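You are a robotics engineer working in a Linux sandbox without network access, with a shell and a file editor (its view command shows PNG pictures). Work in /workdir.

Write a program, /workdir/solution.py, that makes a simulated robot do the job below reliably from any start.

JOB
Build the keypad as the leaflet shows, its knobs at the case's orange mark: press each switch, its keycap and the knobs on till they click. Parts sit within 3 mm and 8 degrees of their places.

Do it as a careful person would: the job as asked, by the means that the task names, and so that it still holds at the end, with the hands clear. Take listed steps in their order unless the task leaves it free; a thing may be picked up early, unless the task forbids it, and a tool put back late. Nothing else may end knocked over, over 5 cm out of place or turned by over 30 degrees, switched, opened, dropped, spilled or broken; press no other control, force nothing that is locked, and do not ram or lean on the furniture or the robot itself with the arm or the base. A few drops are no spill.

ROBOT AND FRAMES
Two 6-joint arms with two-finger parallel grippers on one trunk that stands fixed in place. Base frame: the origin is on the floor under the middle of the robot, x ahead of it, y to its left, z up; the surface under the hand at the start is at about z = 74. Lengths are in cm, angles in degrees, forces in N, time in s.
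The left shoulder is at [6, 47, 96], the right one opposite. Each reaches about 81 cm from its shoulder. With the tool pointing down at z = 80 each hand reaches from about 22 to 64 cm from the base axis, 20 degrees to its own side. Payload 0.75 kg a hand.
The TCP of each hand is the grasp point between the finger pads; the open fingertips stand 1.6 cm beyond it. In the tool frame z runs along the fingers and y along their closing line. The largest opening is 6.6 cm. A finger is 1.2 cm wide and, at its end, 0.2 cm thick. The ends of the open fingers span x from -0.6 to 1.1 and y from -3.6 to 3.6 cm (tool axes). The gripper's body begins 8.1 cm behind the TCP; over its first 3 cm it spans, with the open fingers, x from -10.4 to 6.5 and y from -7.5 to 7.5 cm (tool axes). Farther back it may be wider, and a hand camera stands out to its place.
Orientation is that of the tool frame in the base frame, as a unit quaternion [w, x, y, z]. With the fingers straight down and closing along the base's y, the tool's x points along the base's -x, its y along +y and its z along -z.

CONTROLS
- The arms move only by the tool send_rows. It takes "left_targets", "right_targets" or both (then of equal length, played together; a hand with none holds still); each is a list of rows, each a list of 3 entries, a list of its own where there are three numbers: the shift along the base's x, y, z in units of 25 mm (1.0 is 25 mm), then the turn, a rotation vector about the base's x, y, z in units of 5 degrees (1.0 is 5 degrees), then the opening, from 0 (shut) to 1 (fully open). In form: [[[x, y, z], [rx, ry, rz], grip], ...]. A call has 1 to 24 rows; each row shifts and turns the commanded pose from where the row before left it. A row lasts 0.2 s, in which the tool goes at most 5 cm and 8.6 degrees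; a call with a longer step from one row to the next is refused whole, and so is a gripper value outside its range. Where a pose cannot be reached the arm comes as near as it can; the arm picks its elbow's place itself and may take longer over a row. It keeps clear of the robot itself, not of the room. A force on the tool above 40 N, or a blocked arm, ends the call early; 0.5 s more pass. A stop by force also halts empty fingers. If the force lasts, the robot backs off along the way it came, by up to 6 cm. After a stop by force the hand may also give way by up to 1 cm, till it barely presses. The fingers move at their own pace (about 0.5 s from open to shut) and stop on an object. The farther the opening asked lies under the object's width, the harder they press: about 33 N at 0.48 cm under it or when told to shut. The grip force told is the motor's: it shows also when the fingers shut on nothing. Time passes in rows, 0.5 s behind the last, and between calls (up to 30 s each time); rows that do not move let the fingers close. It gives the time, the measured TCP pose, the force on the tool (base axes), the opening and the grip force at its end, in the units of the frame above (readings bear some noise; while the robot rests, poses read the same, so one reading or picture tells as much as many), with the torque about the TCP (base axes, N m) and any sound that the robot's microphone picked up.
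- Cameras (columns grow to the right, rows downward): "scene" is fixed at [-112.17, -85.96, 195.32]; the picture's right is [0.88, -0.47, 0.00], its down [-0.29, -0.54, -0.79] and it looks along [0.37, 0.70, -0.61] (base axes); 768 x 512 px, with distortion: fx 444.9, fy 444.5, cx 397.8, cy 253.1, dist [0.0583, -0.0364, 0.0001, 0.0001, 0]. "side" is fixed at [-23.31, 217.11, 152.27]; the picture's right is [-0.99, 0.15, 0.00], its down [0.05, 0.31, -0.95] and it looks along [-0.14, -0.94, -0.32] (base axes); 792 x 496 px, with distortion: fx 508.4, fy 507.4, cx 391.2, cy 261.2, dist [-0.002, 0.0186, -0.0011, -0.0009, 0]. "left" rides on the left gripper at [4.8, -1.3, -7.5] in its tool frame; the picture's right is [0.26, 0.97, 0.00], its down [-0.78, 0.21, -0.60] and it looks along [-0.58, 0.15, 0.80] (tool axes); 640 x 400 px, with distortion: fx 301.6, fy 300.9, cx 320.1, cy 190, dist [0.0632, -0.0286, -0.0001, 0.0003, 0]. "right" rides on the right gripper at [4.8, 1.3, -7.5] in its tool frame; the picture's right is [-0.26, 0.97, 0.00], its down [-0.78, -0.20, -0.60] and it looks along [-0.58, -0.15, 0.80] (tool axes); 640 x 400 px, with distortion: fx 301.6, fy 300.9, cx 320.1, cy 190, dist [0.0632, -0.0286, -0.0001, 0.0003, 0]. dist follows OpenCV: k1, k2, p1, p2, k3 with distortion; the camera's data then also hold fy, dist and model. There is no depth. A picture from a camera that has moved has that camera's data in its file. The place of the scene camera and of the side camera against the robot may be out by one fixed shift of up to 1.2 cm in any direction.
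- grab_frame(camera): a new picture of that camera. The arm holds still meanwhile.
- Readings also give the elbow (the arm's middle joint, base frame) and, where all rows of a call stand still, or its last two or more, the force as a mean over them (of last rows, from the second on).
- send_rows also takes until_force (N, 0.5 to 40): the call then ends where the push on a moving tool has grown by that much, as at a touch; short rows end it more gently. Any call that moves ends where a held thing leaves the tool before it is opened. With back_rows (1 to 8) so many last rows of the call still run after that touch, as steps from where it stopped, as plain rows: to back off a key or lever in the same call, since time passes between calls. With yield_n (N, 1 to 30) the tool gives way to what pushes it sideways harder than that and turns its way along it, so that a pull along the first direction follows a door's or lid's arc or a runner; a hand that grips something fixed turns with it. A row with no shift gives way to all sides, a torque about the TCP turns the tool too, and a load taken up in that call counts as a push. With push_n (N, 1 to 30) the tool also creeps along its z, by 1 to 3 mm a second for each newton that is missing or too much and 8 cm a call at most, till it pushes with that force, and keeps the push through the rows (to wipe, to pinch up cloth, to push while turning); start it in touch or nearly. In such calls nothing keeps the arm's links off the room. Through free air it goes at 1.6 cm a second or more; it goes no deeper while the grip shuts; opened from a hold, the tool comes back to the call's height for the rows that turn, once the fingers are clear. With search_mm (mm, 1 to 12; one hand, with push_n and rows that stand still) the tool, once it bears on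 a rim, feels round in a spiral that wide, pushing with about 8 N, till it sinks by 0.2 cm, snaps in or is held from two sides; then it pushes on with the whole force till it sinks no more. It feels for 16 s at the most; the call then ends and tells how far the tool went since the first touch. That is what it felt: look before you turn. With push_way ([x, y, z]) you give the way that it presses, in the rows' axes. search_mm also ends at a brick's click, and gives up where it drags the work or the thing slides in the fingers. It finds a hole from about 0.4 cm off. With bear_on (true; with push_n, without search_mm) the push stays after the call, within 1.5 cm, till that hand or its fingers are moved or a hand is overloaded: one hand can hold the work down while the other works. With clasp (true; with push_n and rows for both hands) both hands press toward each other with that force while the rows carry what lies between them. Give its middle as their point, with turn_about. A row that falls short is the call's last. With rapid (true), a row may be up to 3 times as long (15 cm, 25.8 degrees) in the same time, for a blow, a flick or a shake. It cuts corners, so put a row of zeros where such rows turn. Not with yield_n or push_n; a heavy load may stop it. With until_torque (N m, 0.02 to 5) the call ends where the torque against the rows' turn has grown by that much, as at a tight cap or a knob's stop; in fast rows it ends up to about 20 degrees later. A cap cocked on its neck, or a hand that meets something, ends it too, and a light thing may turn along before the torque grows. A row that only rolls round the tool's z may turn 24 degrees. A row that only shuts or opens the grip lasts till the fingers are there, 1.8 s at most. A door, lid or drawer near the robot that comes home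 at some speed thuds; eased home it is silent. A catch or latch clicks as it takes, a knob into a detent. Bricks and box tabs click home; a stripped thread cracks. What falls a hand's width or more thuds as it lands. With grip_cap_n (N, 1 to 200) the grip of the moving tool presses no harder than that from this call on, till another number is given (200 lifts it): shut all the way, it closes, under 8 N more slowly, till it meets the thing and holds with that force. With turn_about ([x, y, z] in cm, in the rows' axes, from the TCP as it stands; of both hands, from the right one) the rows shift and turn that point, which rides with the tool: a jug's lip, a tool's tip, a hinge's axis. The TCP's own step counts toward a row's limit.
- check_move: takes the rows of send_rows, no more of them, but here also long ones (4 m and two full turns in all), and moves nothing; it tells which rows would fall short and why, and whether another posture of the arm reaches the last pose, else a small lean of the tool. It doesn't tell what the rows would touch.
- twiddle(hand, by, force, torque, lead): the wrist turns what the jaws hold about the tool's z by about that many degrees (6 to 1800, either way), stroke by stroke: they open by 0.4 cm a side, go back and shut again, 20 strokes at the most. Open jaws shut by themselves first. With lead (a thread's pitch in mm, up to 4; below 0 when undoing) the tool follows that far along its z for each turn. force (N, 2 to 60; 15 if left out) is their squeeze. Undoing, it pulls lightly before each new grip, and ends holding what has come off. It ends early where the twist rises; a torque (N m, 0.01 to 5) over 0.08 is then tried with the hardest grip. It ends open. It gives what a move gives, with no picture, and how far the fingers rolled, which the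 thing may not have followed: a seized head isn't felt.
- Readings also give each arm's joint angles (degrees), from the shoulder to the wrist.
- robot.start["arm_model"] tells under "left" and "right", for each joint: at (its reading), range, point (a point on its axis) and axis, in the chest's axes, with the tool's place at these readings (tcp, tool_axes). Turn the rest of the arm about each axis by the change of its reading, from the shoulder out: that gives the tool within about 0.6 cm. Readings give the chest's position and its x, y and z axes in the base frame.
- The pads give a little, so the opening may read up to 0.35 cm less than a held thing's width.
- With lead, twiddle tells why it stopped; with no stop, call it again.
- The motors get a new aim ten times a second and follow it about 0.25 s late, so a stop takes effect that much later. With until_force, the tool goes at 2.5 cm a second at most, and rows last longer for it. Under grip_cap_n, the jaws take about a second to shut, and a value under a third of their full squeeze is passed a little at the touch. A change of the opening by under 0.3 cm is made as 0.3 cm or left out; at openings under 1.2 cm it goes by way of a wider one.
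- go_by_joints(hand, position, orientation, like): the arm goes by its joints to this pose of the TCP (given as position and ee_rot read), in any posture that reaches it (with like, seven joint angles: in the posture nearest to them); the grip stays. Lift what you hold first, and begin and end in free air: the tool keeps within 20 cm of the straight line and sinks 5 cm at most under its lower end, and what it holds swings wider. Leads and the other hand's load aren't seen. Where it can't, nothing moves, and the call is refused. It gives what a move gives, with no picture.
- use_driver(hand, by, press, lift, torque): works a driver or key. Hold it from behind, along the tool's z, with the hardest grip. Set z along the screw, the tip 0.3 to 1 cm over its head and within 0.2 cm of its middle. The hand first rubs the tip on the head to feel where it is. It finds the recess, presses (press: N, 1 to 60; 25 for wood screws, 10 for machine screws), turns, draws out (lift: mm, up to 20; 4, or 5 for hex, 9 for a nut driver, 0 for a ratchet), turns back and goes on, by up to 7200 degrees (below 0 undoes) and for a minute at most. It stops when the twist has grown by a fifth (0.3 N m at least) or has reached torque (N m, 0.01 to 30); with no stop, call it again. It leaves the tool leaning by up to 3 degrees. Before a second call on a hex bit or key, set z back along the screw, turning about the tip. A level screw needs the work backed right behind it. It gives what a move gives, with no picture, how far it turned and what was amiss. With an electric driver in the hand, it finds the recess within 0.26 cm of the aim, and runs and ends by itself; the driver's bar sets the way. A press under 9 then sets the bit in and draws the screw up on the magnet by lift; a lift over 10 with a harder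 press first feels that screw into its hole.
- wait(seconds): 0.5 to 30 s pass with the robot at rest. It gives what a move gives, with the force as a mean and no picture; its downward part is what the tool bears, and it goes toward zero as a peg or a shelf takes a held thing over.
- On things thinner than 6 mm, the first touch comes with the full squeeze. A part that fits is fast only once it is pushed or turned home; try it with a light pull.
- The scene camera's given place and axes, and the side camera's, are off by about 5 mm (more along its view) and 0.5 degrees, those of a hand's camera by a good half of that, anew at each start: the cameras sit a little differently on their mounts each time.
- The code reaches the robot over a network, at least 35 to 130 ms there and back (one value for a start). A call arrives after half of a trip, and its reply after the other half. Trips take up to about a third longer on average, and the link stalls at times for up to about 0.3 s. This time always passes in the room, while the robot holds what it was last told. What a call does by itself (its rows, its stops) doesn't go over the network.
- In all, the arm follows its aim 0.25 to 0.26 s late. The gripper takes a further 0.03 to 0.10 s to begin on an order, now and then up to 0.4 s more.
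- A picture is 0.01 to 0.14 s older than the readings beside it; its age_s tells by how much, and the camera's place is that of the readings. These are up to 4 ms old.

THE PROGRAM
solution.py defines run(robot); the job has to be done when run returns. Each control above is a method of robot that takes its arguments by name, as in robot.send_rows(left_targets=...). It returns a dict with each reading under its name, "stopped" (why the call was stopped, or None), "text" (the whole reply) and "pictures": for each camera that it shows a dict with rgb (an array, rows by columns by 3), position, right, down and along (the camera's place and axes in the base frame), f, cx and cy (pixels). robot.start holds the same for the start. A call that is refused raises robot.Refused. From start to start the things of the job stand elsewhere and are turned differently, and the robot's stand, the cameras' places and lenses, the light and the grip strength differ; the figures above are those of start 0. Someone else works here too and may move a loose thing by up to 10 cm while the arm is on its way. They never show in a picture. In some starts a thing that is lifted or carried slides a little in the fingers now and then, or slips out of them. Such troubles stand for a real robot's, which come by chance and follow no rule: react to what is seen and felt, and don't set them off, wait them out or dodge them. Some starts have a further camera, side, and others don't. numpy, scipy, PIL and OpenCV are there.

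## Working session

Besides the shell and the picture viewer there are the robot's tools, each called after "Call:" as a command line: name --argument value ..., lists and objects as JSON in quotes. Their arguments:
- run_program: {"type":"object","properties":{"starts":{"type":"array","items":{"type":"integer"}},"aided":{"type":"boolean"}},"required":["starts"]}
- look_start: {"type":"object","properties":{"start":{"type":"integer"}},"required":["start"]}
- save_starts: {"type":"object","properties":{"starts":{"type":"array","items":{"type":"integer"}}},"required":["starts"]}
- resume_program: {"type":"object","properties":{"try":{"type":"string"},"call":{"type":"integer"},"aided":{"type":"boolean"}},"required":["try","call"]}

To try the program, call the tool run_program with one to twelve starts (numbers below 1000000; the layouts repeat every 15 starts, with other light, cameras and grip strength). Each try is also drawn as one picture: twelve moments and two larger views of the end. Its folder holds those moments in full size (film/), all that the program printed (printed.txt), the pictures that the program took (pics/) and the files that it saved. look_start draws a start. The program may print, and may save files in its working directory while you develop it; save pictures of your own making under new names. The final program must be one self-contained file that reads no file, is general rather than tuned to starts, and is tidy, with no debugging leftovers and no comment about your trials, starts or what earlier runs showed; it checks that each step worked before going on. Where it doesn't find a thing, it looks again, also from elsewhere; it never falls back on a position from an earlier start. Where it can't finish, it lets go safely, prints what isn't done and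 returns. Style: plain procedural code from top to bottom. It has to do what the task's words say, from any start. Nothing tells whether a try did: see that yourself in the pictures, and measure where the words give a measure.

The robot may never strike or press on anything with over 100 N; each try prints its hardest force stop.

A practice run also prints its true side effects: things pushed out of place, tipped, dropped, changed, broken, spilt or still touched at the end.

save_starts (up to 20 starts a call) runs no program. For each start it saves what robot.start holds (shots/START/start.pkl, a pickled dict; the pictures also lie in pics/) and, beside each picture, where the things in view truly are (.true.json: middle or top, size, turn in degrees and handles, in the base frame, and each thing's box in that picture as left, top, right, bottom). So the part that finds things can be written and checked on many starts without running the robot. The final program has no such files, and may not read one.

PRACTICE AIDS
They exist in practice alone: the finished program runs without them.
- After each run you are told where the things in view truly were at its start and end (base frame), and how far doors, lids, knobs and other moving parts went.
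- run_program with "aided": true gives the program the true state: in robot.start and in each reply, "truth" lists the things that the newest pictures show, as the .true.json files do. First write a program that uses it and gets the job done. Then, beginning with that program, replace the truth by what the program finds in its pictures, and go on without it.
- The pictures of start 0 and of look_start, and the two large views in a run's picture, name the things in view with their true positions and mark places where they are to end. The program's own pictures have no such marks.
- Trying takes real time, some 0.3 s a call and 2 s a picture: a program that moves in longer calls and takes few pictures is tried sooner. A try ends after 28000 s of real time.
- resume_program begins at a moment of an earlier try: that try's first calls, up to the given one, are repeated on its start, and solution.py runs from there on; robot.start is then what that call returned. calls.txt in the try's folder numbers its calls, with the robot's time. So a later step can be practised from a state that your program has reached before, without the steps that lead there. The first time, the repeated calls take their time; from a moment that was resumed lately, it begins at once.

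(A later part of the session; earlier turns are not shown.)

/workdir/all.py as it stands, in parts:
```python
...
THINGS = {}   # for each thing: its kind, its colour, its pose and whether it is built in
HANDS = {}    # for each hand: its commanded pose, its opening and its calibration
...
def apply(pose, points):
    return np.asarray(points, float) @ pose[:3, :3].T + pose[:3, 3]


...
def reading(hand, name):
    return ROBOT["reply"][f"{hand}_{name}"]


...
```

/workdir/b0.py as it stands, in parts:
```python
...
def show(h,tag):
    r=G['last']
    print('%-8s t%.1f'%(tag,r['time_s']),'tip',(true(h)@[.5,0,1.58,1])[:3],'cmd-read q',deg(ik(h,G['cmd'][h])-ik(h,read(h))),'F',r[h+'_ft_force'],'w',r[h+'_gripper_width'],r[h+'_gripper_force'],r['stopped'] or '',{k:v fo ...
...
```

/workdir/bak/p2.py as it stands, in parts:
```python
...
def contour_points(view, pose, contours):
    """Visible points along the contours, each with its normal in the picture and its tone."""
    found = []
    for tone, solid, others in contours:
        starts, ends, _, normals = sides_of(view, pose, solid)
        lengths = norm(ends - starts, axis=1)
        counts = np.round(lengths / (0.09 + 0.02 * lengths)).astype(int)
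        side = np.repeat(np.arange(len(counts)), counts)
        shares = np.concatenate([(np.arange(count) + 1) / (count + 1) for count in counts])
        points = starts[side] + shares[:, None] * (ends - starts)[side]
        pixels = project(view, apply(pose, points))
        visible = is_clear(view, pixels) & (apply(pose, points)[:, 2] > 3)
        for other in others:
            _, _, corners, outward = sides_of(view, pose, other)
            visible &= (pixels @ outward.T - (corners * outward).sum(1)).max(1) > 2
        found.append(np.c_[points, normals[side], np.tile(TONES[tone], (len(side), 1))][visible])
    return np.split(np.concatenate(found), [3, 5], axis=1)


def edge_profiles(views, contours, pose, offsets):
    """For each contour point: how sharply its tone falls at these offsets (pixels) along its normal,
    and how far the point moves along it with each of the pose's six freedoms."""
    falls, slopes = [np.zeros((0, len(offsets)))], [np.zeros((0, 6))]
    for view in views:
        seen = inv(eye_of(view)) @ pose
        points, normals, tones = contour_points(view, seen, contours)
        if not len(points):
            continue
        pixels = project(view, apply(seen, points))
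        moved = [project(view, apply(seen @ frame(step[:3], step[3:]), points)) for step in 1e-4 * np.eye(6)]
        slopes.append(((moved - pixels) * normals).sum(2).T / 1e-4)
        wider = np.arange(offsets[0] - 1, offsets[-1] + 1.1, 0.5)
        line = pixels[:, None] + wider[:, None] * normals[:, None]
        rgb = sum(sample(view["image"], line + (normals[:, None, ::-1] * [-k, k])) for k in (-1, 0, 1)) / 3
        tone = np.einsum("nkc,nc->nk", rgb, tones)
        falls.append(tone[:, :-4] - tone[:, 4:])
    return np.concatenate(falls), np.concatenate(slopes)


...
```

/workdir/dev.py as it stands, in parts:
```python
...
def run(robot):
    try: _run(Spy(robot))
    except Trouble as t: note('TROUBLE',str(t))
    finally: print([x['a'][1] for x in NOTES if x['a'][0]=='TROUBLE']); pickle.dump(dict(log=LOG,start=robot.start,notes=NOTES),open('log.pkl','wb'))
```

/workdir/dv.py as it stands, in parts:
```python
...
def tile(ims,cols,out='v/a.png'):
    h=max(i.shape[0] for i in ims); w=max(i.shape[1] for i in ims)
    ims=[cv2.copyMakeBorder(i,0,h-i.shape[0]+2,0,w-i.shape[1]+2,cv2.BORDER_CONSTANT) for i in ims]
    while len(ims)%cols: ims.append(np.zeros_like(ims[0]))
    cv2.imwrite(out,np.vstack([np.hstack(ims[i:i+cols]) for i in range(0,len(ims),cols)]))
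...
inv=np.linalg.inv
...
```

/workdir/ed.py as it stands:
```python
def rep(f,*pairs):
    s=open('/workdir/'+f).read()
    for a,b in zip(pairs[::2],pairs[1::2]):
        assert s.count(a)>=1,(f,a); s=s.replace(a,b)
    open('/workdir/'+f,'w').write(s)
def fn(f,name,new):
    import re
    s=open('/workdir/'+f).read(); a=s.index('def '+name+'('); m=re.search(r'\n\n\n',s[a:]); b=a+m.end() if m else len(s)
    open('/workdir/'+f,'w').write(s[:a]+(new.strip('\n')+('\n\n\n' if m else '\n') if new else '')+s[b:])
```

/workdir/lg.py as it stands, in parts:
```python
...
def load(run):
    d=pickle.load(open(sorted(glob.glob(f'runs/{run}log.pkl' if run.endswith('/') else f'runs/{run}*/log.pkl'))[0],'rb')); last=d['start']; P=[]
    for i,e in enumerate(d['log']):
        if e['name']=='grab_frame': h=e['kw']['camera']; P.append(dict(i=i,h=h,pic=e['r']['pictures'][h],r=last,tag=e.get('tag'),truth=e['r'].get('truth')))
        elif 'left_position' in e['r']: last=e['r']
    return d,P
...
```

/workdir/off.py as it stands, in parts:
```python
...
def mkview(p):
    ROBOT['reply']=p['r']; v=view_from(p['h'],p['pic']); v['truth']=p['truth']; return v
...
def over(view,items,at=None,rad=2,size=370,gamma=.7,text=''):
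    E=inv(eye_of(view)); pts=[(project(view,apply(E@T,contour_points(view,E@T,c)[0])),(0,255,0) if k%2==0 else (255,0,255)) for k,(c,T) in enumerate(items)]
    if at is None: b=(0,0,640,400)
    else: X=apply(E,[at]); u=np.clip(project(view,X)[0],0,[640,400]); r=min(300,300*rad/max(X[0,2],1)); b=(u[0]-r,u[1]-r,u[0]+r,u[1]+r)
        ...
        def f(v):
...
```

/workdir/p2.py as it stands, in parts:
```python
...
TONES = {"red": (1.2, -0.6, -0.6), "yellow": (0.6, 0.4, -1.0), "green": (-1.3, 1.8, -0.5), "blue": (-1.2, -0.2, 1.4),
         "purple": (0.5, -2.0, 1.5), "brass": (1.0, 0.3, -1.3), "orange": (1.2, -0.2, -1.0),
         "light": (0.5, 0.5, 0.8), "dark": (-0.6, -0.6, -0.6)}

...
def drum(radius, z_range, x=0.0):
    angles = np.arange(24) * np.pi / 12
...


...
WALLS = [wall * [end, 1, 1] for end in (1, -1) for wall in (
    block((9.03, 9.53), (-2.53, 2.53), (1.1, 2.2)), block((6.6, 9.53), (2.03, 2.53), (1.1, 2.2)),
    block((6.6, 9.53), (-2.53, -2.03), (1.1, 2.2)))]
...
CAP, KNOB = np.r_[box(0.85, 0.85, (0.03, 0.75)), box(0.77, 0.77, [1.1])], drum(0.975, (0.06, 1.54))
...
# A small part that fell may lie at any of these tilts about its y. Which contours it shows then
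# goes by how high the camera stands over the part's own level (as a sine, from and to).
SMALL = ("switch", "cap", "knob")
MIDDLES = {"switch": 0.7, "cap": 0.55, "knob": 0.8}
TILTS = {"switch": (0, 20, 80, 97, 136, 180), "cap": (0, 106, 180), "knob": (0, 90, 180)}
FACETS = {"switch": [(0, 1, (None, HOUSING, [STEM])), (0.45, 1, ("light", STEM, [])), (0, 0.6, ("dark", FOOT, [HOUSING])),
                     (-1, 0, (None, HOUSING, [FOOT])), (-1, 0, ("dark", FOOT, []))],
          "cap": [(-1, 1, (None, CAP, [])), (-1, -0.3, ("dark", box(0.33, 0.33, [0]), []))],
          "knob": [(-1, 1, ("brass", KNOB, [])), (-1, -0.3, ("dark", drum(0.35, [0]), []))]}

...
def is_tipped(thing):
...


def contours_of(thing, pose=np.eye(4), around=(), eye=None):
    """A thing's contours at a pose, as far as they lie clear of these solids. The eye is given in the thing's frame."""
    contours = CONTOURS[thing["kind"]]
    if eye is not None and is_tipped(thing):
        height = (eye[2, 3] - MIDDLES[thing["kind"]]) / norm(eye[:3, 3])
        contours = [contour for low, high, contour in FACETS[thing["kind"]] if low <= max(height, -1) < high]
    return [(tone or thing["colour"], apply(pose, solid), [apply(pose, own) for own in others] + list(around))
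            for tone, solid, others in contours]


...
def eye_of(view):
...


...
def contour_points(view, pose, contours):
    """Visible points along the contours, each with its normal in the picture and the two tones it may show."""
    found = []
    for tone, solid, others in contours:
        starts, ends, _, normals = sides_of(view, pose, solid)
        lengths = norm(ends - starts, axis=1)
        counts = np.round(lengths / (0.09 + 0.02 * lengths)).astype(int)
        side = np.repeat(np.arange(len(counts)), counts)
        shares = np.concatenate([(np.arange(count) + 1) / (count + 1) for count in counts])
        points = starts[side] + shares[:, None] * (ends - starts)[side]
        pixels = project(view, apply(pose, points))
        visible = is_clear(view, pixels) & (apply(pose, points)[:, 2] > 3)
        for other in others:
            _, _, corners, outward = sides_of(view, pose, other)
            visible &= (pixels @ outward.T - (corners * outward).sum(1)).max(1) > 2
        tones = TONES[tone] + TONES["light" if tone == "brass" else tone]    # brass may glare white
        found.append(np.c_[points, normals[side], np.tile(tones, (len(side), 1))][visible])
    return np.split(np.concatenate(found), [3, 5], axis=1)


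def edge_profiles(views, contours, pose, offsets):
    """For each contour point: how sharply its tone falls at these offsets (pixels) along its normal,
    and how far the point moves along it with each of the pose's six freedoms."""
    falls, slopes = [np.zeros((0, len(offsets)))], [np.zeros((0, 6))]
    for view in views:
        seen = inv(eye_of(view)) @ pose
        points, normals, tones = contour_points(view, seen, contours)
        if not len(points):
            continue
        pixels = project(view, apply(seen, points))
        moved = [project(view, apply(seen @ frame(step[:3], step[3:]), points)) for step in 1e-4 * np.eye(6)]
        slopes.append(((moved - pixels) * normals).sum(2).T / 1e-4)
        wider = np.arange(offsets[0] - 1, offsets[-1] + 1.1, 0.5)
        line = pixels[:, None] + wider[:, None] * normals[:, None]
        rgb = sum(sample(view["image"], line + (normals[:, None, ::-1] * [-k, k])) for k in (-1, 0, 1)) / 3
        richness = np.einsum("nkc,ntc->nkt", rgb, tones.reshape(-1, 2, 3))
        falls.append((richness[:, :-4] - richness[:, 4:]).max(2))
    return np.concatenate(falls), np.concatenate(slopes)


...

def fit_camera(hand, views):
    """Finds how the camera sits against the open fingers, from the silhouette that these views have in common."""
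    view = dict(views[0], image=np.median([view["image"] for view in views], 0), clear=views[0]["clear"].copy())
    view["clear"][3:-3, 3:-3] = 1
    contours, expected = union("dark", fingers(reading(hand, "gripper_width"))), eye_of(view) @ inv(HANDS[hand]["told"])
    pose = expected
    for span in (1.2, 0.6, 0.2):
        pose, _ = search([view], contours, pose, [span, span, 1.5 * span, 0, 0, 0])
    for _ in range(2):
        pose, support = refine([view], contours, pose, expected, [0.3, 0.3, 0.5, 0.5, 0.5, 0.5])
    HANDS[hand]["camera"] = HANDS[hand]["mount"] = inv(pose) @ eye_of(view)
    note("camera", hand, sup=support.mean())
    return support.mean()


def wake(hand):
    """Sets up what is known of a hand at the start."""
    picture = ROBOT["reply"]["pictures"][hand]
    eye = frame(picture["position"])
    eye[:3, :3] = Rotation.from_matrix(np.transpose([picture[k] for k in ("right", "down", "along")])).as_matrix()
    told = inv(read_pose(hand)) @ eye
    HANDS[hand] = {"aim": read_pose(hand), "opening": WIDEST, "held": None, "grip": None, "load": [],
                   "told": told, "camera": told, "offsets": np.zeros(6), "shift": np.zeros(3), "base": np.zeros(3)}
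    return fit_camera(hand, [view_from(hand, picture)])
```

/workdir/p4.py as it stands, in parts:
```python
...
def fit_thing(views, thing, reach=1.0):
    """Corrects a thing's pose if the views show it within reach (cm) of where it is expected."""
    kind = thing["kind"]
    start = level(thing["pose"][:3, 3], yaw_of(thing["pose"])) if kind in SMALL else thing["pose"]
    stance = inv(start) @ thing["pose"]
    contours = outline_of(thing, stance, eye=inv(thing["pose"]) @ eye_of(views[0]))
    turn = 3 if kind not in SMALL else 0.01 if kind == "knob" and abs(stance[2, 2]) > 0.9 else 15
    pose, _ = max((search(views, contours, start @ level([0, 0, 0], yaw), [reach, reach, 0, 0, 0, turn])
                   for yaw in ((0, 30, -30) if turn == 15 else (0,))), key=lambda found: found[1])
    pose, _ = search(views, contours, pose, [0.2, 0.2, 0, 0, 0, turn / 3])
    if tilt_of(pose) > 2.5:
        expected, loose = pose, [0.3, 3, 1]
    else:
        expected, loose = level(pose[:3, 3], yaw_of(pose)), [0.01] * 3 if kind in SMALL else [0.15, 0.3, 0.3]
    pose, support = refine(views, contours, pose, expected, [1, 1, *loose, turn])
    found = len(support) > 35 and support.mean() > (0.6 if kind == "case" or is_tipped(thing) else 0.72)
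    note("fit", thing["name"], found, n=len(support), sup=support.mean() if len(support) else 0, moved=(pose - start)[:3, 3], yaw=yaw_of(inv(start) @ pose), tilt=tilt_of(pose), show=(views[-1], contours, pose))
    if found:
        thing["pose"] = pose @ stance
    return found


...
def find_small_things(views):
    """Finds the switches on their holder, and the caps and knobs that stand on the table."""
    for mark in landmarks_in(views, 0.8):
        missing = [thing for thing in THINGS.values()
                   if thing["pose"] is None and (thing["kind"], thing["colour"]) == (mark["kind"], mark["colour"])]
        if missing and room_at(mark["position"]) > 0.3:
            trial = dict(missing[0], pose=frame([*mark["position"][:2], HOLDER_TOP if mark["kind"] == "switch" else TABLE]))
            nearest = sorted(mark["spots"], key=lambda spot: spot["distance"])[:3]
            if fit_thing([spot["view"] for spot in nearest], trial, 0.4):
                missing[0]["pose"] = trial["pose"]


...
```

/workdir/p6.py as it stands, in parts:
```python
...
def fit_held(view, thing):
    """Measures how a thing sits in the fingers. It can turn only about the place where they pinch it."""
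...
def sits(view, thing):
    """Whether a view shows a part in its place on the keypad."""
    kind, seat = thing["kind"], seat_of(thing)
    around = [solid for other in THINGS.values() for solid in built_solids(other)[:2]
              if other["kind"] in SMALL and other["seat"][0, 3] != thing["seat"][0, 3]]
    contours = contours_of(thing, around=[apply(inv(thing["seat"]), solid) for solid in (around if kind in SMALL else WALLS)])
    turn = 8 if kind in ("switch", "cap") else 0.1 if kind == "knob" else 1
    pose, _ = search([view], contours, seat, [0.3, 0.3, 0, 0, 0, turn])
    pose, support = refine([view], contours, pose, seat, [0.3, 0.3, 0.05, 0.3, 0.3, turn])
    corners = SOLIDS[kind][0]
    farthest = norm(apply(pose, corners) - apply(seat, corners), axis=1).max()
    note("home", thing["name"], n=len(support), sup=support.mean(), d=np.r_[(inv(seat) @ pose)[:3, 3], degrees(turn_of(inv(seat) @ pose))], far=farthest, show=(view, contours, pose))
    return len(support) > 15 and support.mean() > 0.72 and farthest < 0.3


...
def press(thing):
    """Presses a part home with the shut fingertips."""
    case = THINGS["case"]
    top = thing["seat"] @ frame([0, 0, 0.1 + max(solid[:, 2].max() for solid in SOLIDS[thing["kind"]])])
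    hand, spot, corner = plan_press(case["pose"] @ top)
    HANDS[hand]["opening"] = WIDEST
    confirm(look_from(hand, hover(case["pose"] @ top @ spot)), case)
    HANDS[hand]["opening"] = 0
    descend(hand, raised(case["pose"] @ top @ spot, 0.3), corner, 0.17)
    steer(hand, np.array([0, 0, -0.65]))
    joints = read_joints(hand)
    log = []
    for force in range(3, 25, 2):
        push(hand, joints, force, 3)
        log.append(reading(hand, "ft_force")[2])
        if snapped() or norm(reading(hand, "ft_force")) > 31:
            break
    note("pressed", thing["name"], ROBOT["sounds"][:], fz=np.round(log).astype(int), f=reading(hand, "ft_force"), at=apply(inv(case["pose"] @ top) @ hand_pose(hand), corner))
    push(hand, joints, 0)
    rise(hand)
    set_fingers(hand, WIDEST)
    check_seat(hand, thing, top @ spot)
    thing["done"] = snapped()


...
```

View /workdir/v/a.png

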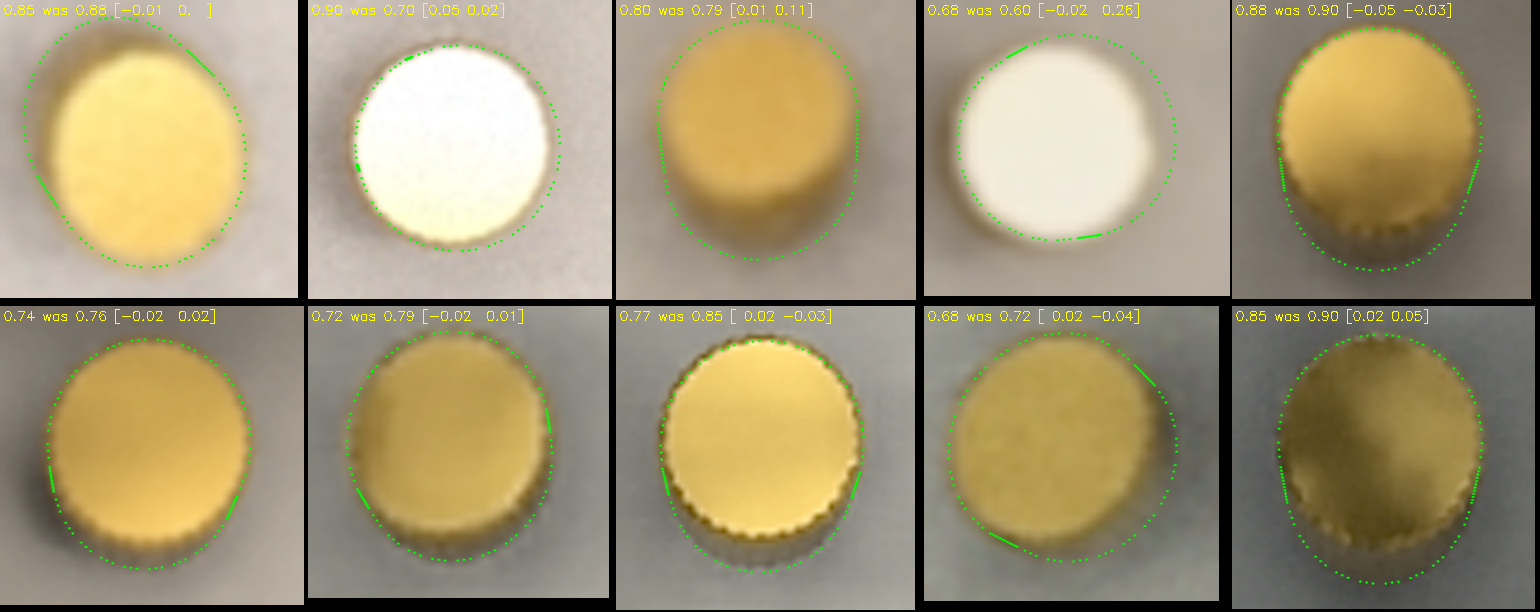

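```bash
cd /workdir && python - <<'E'
from ed import *
rep('p2.py','np.tile(tones, (len(side), 1))','np.tile(TONES[tone], (len(side), 1))',
'''        tones = TONES[tone] + TONES["light" if tone == "brass" else tone]    # brass may glare white
''','',
'''each with its normal in the picture and the two tones it may show."""''','''each with its normal in the picture and its tone."""''',
'''        richness = np.einsum("nkc,ntc->nkt", rgb, tones.reshape(-1, 2, 3))
        falls.append((richness[:, :-4] - richness[:, 4:]).max(2))
''','''        tone = np.einsum("nkc,nc->nk", rgb, tones)
        falls.append(tone[:, :-4] - tone[:, 4:])
''','''         "light": (0.5''','''         "gleam": (1.3, 0.4, -0.9), "light": (0.5''',
'''"knob": [(-1, 1, ("brass", KNOB, [])), (-1, -0.3, ("dark", drum(0.35, [0]), []))]}''',
'''"knob": [(0.95, 1, ("gleam", drum(0.93, [1.56]), [])), (-0.95, 0.95, ("brass", KNOB, [])),
                   (-1, -0.95, ("gleam", drum(0.93, [0.04]), [])), (-1, -0.3, ("dark", drum(0.35, [0]), []))]}''',
'''# goes by how high the camera stands over the part's own level (as a sine, from and to).
''','''# goes by how high the camera stands over the part's own level (as a sine, from and to).
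# So it does for any knob: seen end on, its side mirrors the table, and its face may glare white.
''',
'''    if eye is not None and is_tipped(thing):''','''    if eye is not None and (is_tipped(thing) or thing["kind"] == "knob"):''',
'''        height = (eye[2, 3] - MIDDLES[thing["kind"]]) / norm(eye[:3, 3])
        contours = [contour for low, high, contour in FACETS[thing["kind"]] if low <= max(height, -1) < high]''',
'''        toward = eye[:3, 3] - [0, 0, MIDDLES[thing["kind"]]]
        contours = [contour for low, high, contour in FACETS[thing["kind"]] if low <= toward[2] / norm(toward) <= high]''')
rep('p4.py','''if fit_thing([spot["view"] for spot in nearest], trial, 0.4):''','''if any(fit_thing([spot["view"]], trial, 0.4) for spot in nearest):''')
rep('p6.py','''    contours = contours_of(thing, around=[apply(inv(thing["seat"]), solid) for solid in (around if kind in SMALL else WALLS)])
''','''    around = [apply(inv(thing["seat"]), solid) for solid in (around if kind in SMALL else WALLS)]
    contours = contours_of(thing, around=around, eye=inv(seat) @ eye_of(view))
''')
E
cat > t53.py <<'E'
import off,copy,mkn
from off import *
last={}
def nn(*a,**k): last.clear(); last.update(k)
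off.note=nn; ims=[]; R={}
for run in [f[5:] for a in sys.argv[1:] for f in sorted(glob.glob(f'runs/{a}*/')) if glob.glob(f+'log.pkl')]:
    d,P=lg.load(run)
    for i,x in enumerate(d['notes']):
        if x['a'][0] in('fit','home','held') and 'knob' in x['a'][1] and i<330:
            H,T=copy.deepcopy(x['state']); HANDS.update(H); THINGS.update(T)
            p=next(p for p in P if p['pic'] is x['k']['show'][0]); v=mkview(p); th=THINGS[x['a'][1]]
            if th['pose'] is None or x['k']['sup']<.4: continue
            {'fit':lambda:fit_thing([v],th),'home':lambda:sits(v,th),'held':lambda:fit_held(v,th)}[x['a'][0]](); _,c,T=last['show']
            if c[0][0]!='gleam': continue
            key='moved' if 'moved' in last else 'd'; dd=norm((last[key]-x['k'][key])[:2])
            R.setdefault(x['a'][0],[]).append((last['sup'],x['k']['sup'],dd))
            ims.append((last['sup']-dd,over(mkview(p),[(c,T)],apply(T,[0,0,1]),1.5,250,text='%s %.2f was %.2f %.2f'%(x['a'][0],last['sup'],x['k']['sup'],dd))))
for k,v in R.items(): print(k,len(v),np.percentile(v,[0,10,50,90,100],axis=0).T)
ims.sort(key=lambda a:a[0]); tile([a[1] for a in ims[:12]],6)
E
python t53.py 043
```

```text
fit 14 [[0.69 0.81 1.   1.   1.  ]
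 [0.6  0.7  0.86 0.96 0.97]
 [0.   0.01 0.02 0.07 0.11]]
home 7 [[0.69 0.76 0.92 1.   1.  ]
 [0.9  0.9  0.96 0.99 1.  ]
 [0.02 0.02 0.03 0.05 0.05]]
held 1 [[0.63 0.63 0.63 0.63 0.63]
 [1.   1.   1.   1.   1.  ]
 [0.02 0.02 0.02 0.02 0.02]]
```

View /workdir/v/a.png

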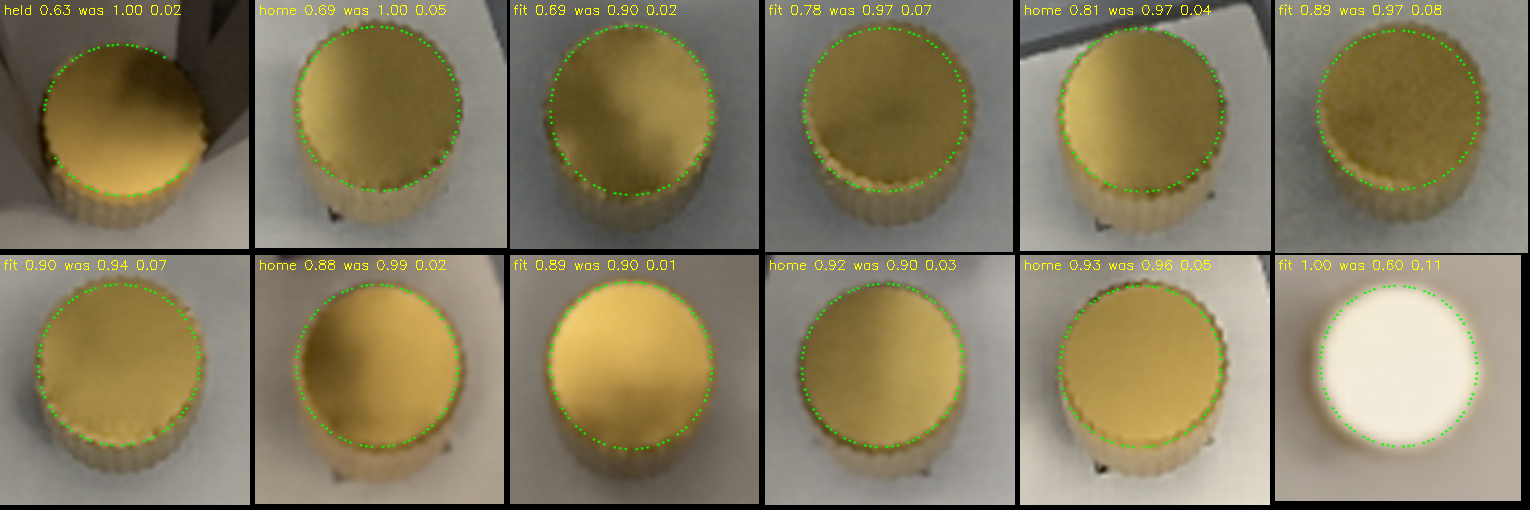

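```bash
cd /workdir && python - <<'E'
from ed import *
rep('p2.py','''[(0.95, 1, ("gleam", drum(0.93, [1.56]), [])), (-0.95, 0.95, ("brass", KNOB, [])),
                   (-1, -0.95, ("gleam", drum(0.93, [0.04]), []))''','''[(0.965, 1, ("gleam", drum(0.95, [1.56]), [])), (-0.965, 0.965, ("brass", KNOB, [])),
                   (-1, -0.965, ("gleam", drum(0.95, [0.04]), []))''')
rep('p4.py','kind == "case" or is_tipped(thing)','kind in ("case", "knob") or is_tipped(thing)')
rep('dev.py',"print([x['a'][1] for x in NOTES if x['a'][0]=='TROUBLE'])","print(dict(__import__('collections').Counter(x['a'][1][:40] for x in NOTES if x['a'][0]=='TROUBLE')),__import__('resource').getrusage(0).ru_maxrss//1024)")
E
python t53.py 043; python nt.py 043_start63/ '' 66 112 | grep -v 'fit case True' | cut -c1-170
```

```text
fit 8 [[0.97 0.99 1.   1.   1.  ]
 [0.6  0.67 0.78 0.87 0.9 ]
 [0.01 0.01 0.02 0.07 0.11]]
home 3 [[0.67 0.7  0.83 0.9  0.92]
 [0.9  0.9  0.91 0.93 0.94]
 [0.04 0.04 0.05 0.06 0.06]]
#66 c233 descend right 0 miss=[0.06 0.04 -0.05]
#67 c238 EVENT push snap None 
#68 c238 pressed red switch [snap] fz=[8 12 14 16] f=[-4.60 -8.70 16.40] at=[0.06 0.01 -0.09]
#69 c244 home red switch n=88 sup=0.93 d=[0.03 -0.03 0.01 0.02 0.01 -0.05] far=0.04
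#70 c244 begin yellow switch 
#71 c244 plan yellow switch 3.85 right 
#72 c249 fit yellow switch True n=82 sup=0.96 moved=[-0.02 -0.07 -0.00] yaw=-1.33 tilt=0.00
#73 c254 descend right 0 miss=[0.22 0.10 0.23]
#74 c260 descend right 1 miss=[-0.11 -0.10 -0.09]
#75 c266 descend right 2 miss=[0.04 -0.06 -0.02]
#76 c268 grip yellow switch width=1.43 lean=-27.00
#77 c270 held yellow switch n=63 sup=0.94 d=[-0.20 -0.01 0.03 -1.63 -0.51 -0.03] tilt=1.77
#78 c276 held yellow switch n=55 sup=0.87 d=[0.02 -0.01 0.02 -1.84 -0.75 0.11] tilt=2.49
#80 c281 descend right 0 miss=[-0.02 -0.01 0.04]
#81 c282 sunk 1 at=[-0.04 -0.02 0.49] f=[-0.60 -1.40 10.10]
#82 c286 held yellow switch n=55 sup=0.91 d=[0.01 -0.01 0.01 -1.98 -0.43 0.15] tilt=4.48
#84 c291 descend right 0 miss=[-0.06 -0.08 -0.07]
#85 c292 sunk 1 at=[0.23 -0.07 0.54] f=[4.20 9.80 10.20]
#86 c296 held yellow switch n=55 sup=0.91 d=[0.00 -0.01 0.01 -0.93 -0.49 0.11] tilt=4.90
#88 c301 descend right 0 miss=[-0.03 -0.05 -0.08]
#89 c302 sunk 1 at=[0.12 -0.04 0.58] f=[-9.90 -13.50 10.30]
#90 c306 held yellow switch n=55 sup=0.76 d=[-0.00 -0.00 0.01 -0.74 -0.24 0.22] tilt=5.28
#92 c311 descend right 0 miss=[-0.05 -0.09 -0.09]
#93 c312 sunk 1 at=[0.09 -0.04 0.59] f=[0.90 -0.90 10.00]
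#94 c312 TROUBLE the yellow switch doesn't go in 
#95 c319 held yellow switch n=55 sup=0.96 d=[0.00 -0.00 0.02 -0.57 -0.46 -0.02] tilt=1.27
#96 c324 descend right 0 miss=[0.04 -0.04 -0.02]
#97 c326 sunk 2 at=[-0.05 0.05 -0.03] f=[-6.70 -3.20 11.80]
#98 c344 examined yellow switch 0.89 3 at=[29.89 -24.03 74.22] tilt=0.00 yaw=60.00 lift=-0.02
#99 c344 plan yellow switch 0.25 right 
#100 c349 fit yellow switch True n=89 sup=0.98 moved=[-0.03 0.02 -0.00] yaw=-0.71 tilt=0.00
#101 c354 descend right 0 miss=[-0.00 -0.05 0.01]
#102 c356 grip yellow switch width=1.46 lean=-3.00
#103 c358 held yellow switch n=54 sup=0.93 d=[-0.02 -0.00 -0.00 4.47 -0.07 0.17] tilt=4.40
#104 c364 held yellow switch n=54 sup=0.87 d=[-0.00 0.02 -0.02 -4.16 0.45 -0.09] tilt=4.13
#106 c369 descend right 0 miss=[-0.05 -0.07 -0.02]
#107 c371 sunk 2 at=[0.05 -0.02 0.08] f=[-0.80 -0.50 13.20]
#108 c377 home yellow switch n=89 sup=1.00 d=[0.03 0.01 0.01 -0.02 0.03 0.30] far=0.04
#110 c385 descend right 0 miss=[0.02 -0.06 -0.05]
#111 c390 EVENT push snap None 
```

```bash
cd /workdir && python - <<'E'
from ed import *
rep('p6.py',''', around=around, eye=inv(seat) @ eye_of(view))''',''', around=around)''',
'''    log = []
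''','','''        log.append(reading(hand, "ft_force")[2])
''','',' fz=np.round(log).astype(int),','')
rep('p2.py','''    return support.mean()
''','','    return fit_camera(hand','    fit_camera(hand')
E
python t11.py | cut -c1-170; sh mk; python -c "import solution"
```

```text
0 314 r-33 [33. -2.] -39 8s | l-3 l-3 r-12 r-33(7) r-9 r-27 r-18 r0 r-6 r-18 r0 r0 r0 r0
1 362 r39 [34.5 -6. ] -44 8s | l-12 l-27(5) r0 r-12 r0 r-6 r-3 r-18 r0 r-9 - r0 r0 r0
2 364 l3 [31.5  0. ] 128 8s | l0 l0 r-15 r-27 r-12 r-24 r-18 r0 r0 r-27(6)/ r0 r0 r-3 r-6
3 358 l0 [30. -4.] 68 9s | l-3 l-3 r-12 r-30 r-6 r-21 r-15 r-3 r0 l-33(16)/ r0 r0 r0 r9
4 409 l-24 [34.5  0. ] -31 8s | l0 l0 r-3 r-24 r0 r-18 r-9 r0 r-3 r-3 r-3 r0 r0 r0
5 373 l-18 [34.5 -2. ] 33 10s | l0 l0 r-6 r-27(5) r-3 r-18 r-12 r-3 r0 - r0 r0 r-6 r-12
6 181 l6 [28.5 10. ] 101 8s | l0 l-15 r-24 r-33(9)/ r-21 r-33 r-27 r-3 r-6 r-9 r-12 r-18 - r-33
7 ['green cap']107 l0 [30. 12.] 89 8s | l0 l0 r-33(13)~/ l-27 r-30(7)/ l-33(5) l-33(12)~ r-9 r-9 - r-18 l-18 r-30 l-3
8 ['red cap']340 l-9 [30.  2.] -81 10s | l0 l0 r-15 r-30 r-12 r-24 r-18 - r-9 r-12 r9 r0 r0 r0
9 ['outer knob']323 r36 [33. -2.] -179 10s | l-3 l-3 r-6 r-18 r-3 r-12 r-9 r-3 r-3 r-9 r0 r3 r0 -
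10 402 l-9 [33. -2.] 135 11s | l-3 l0 r-12 r-27 r-9 r-21 r-18 r9 r0 r0 r0 r0 r0 r-21
11 354 l-3 [28.5  4. ] -99 12s | l0 l0 r-18 r-21 r-9 r-18 r-12 l-18 r-12 l-18 r6 r-15 r0 l-3
12 8 r-12 [34.5 -4. ] -43 8s | l-6 l-21 r-12 r-33(5) r-9 r-24 r-18 r0 r-3 r-21 r0 r-9 r0 r0
13 351 l0 [31.5 -2. ] -97 9s | l-3 l-3 r-15 r-24 r15 r-21 r-18 r-6 r-3 l-33(11)/ - r-3 r0 r-3
14 324 l-9 [30.  0.] 92 12s | l0 l0 r-6 r-15 r3 r-9 r-6 r-6 r0 r18 r-6 r0 r-3 r-9
```

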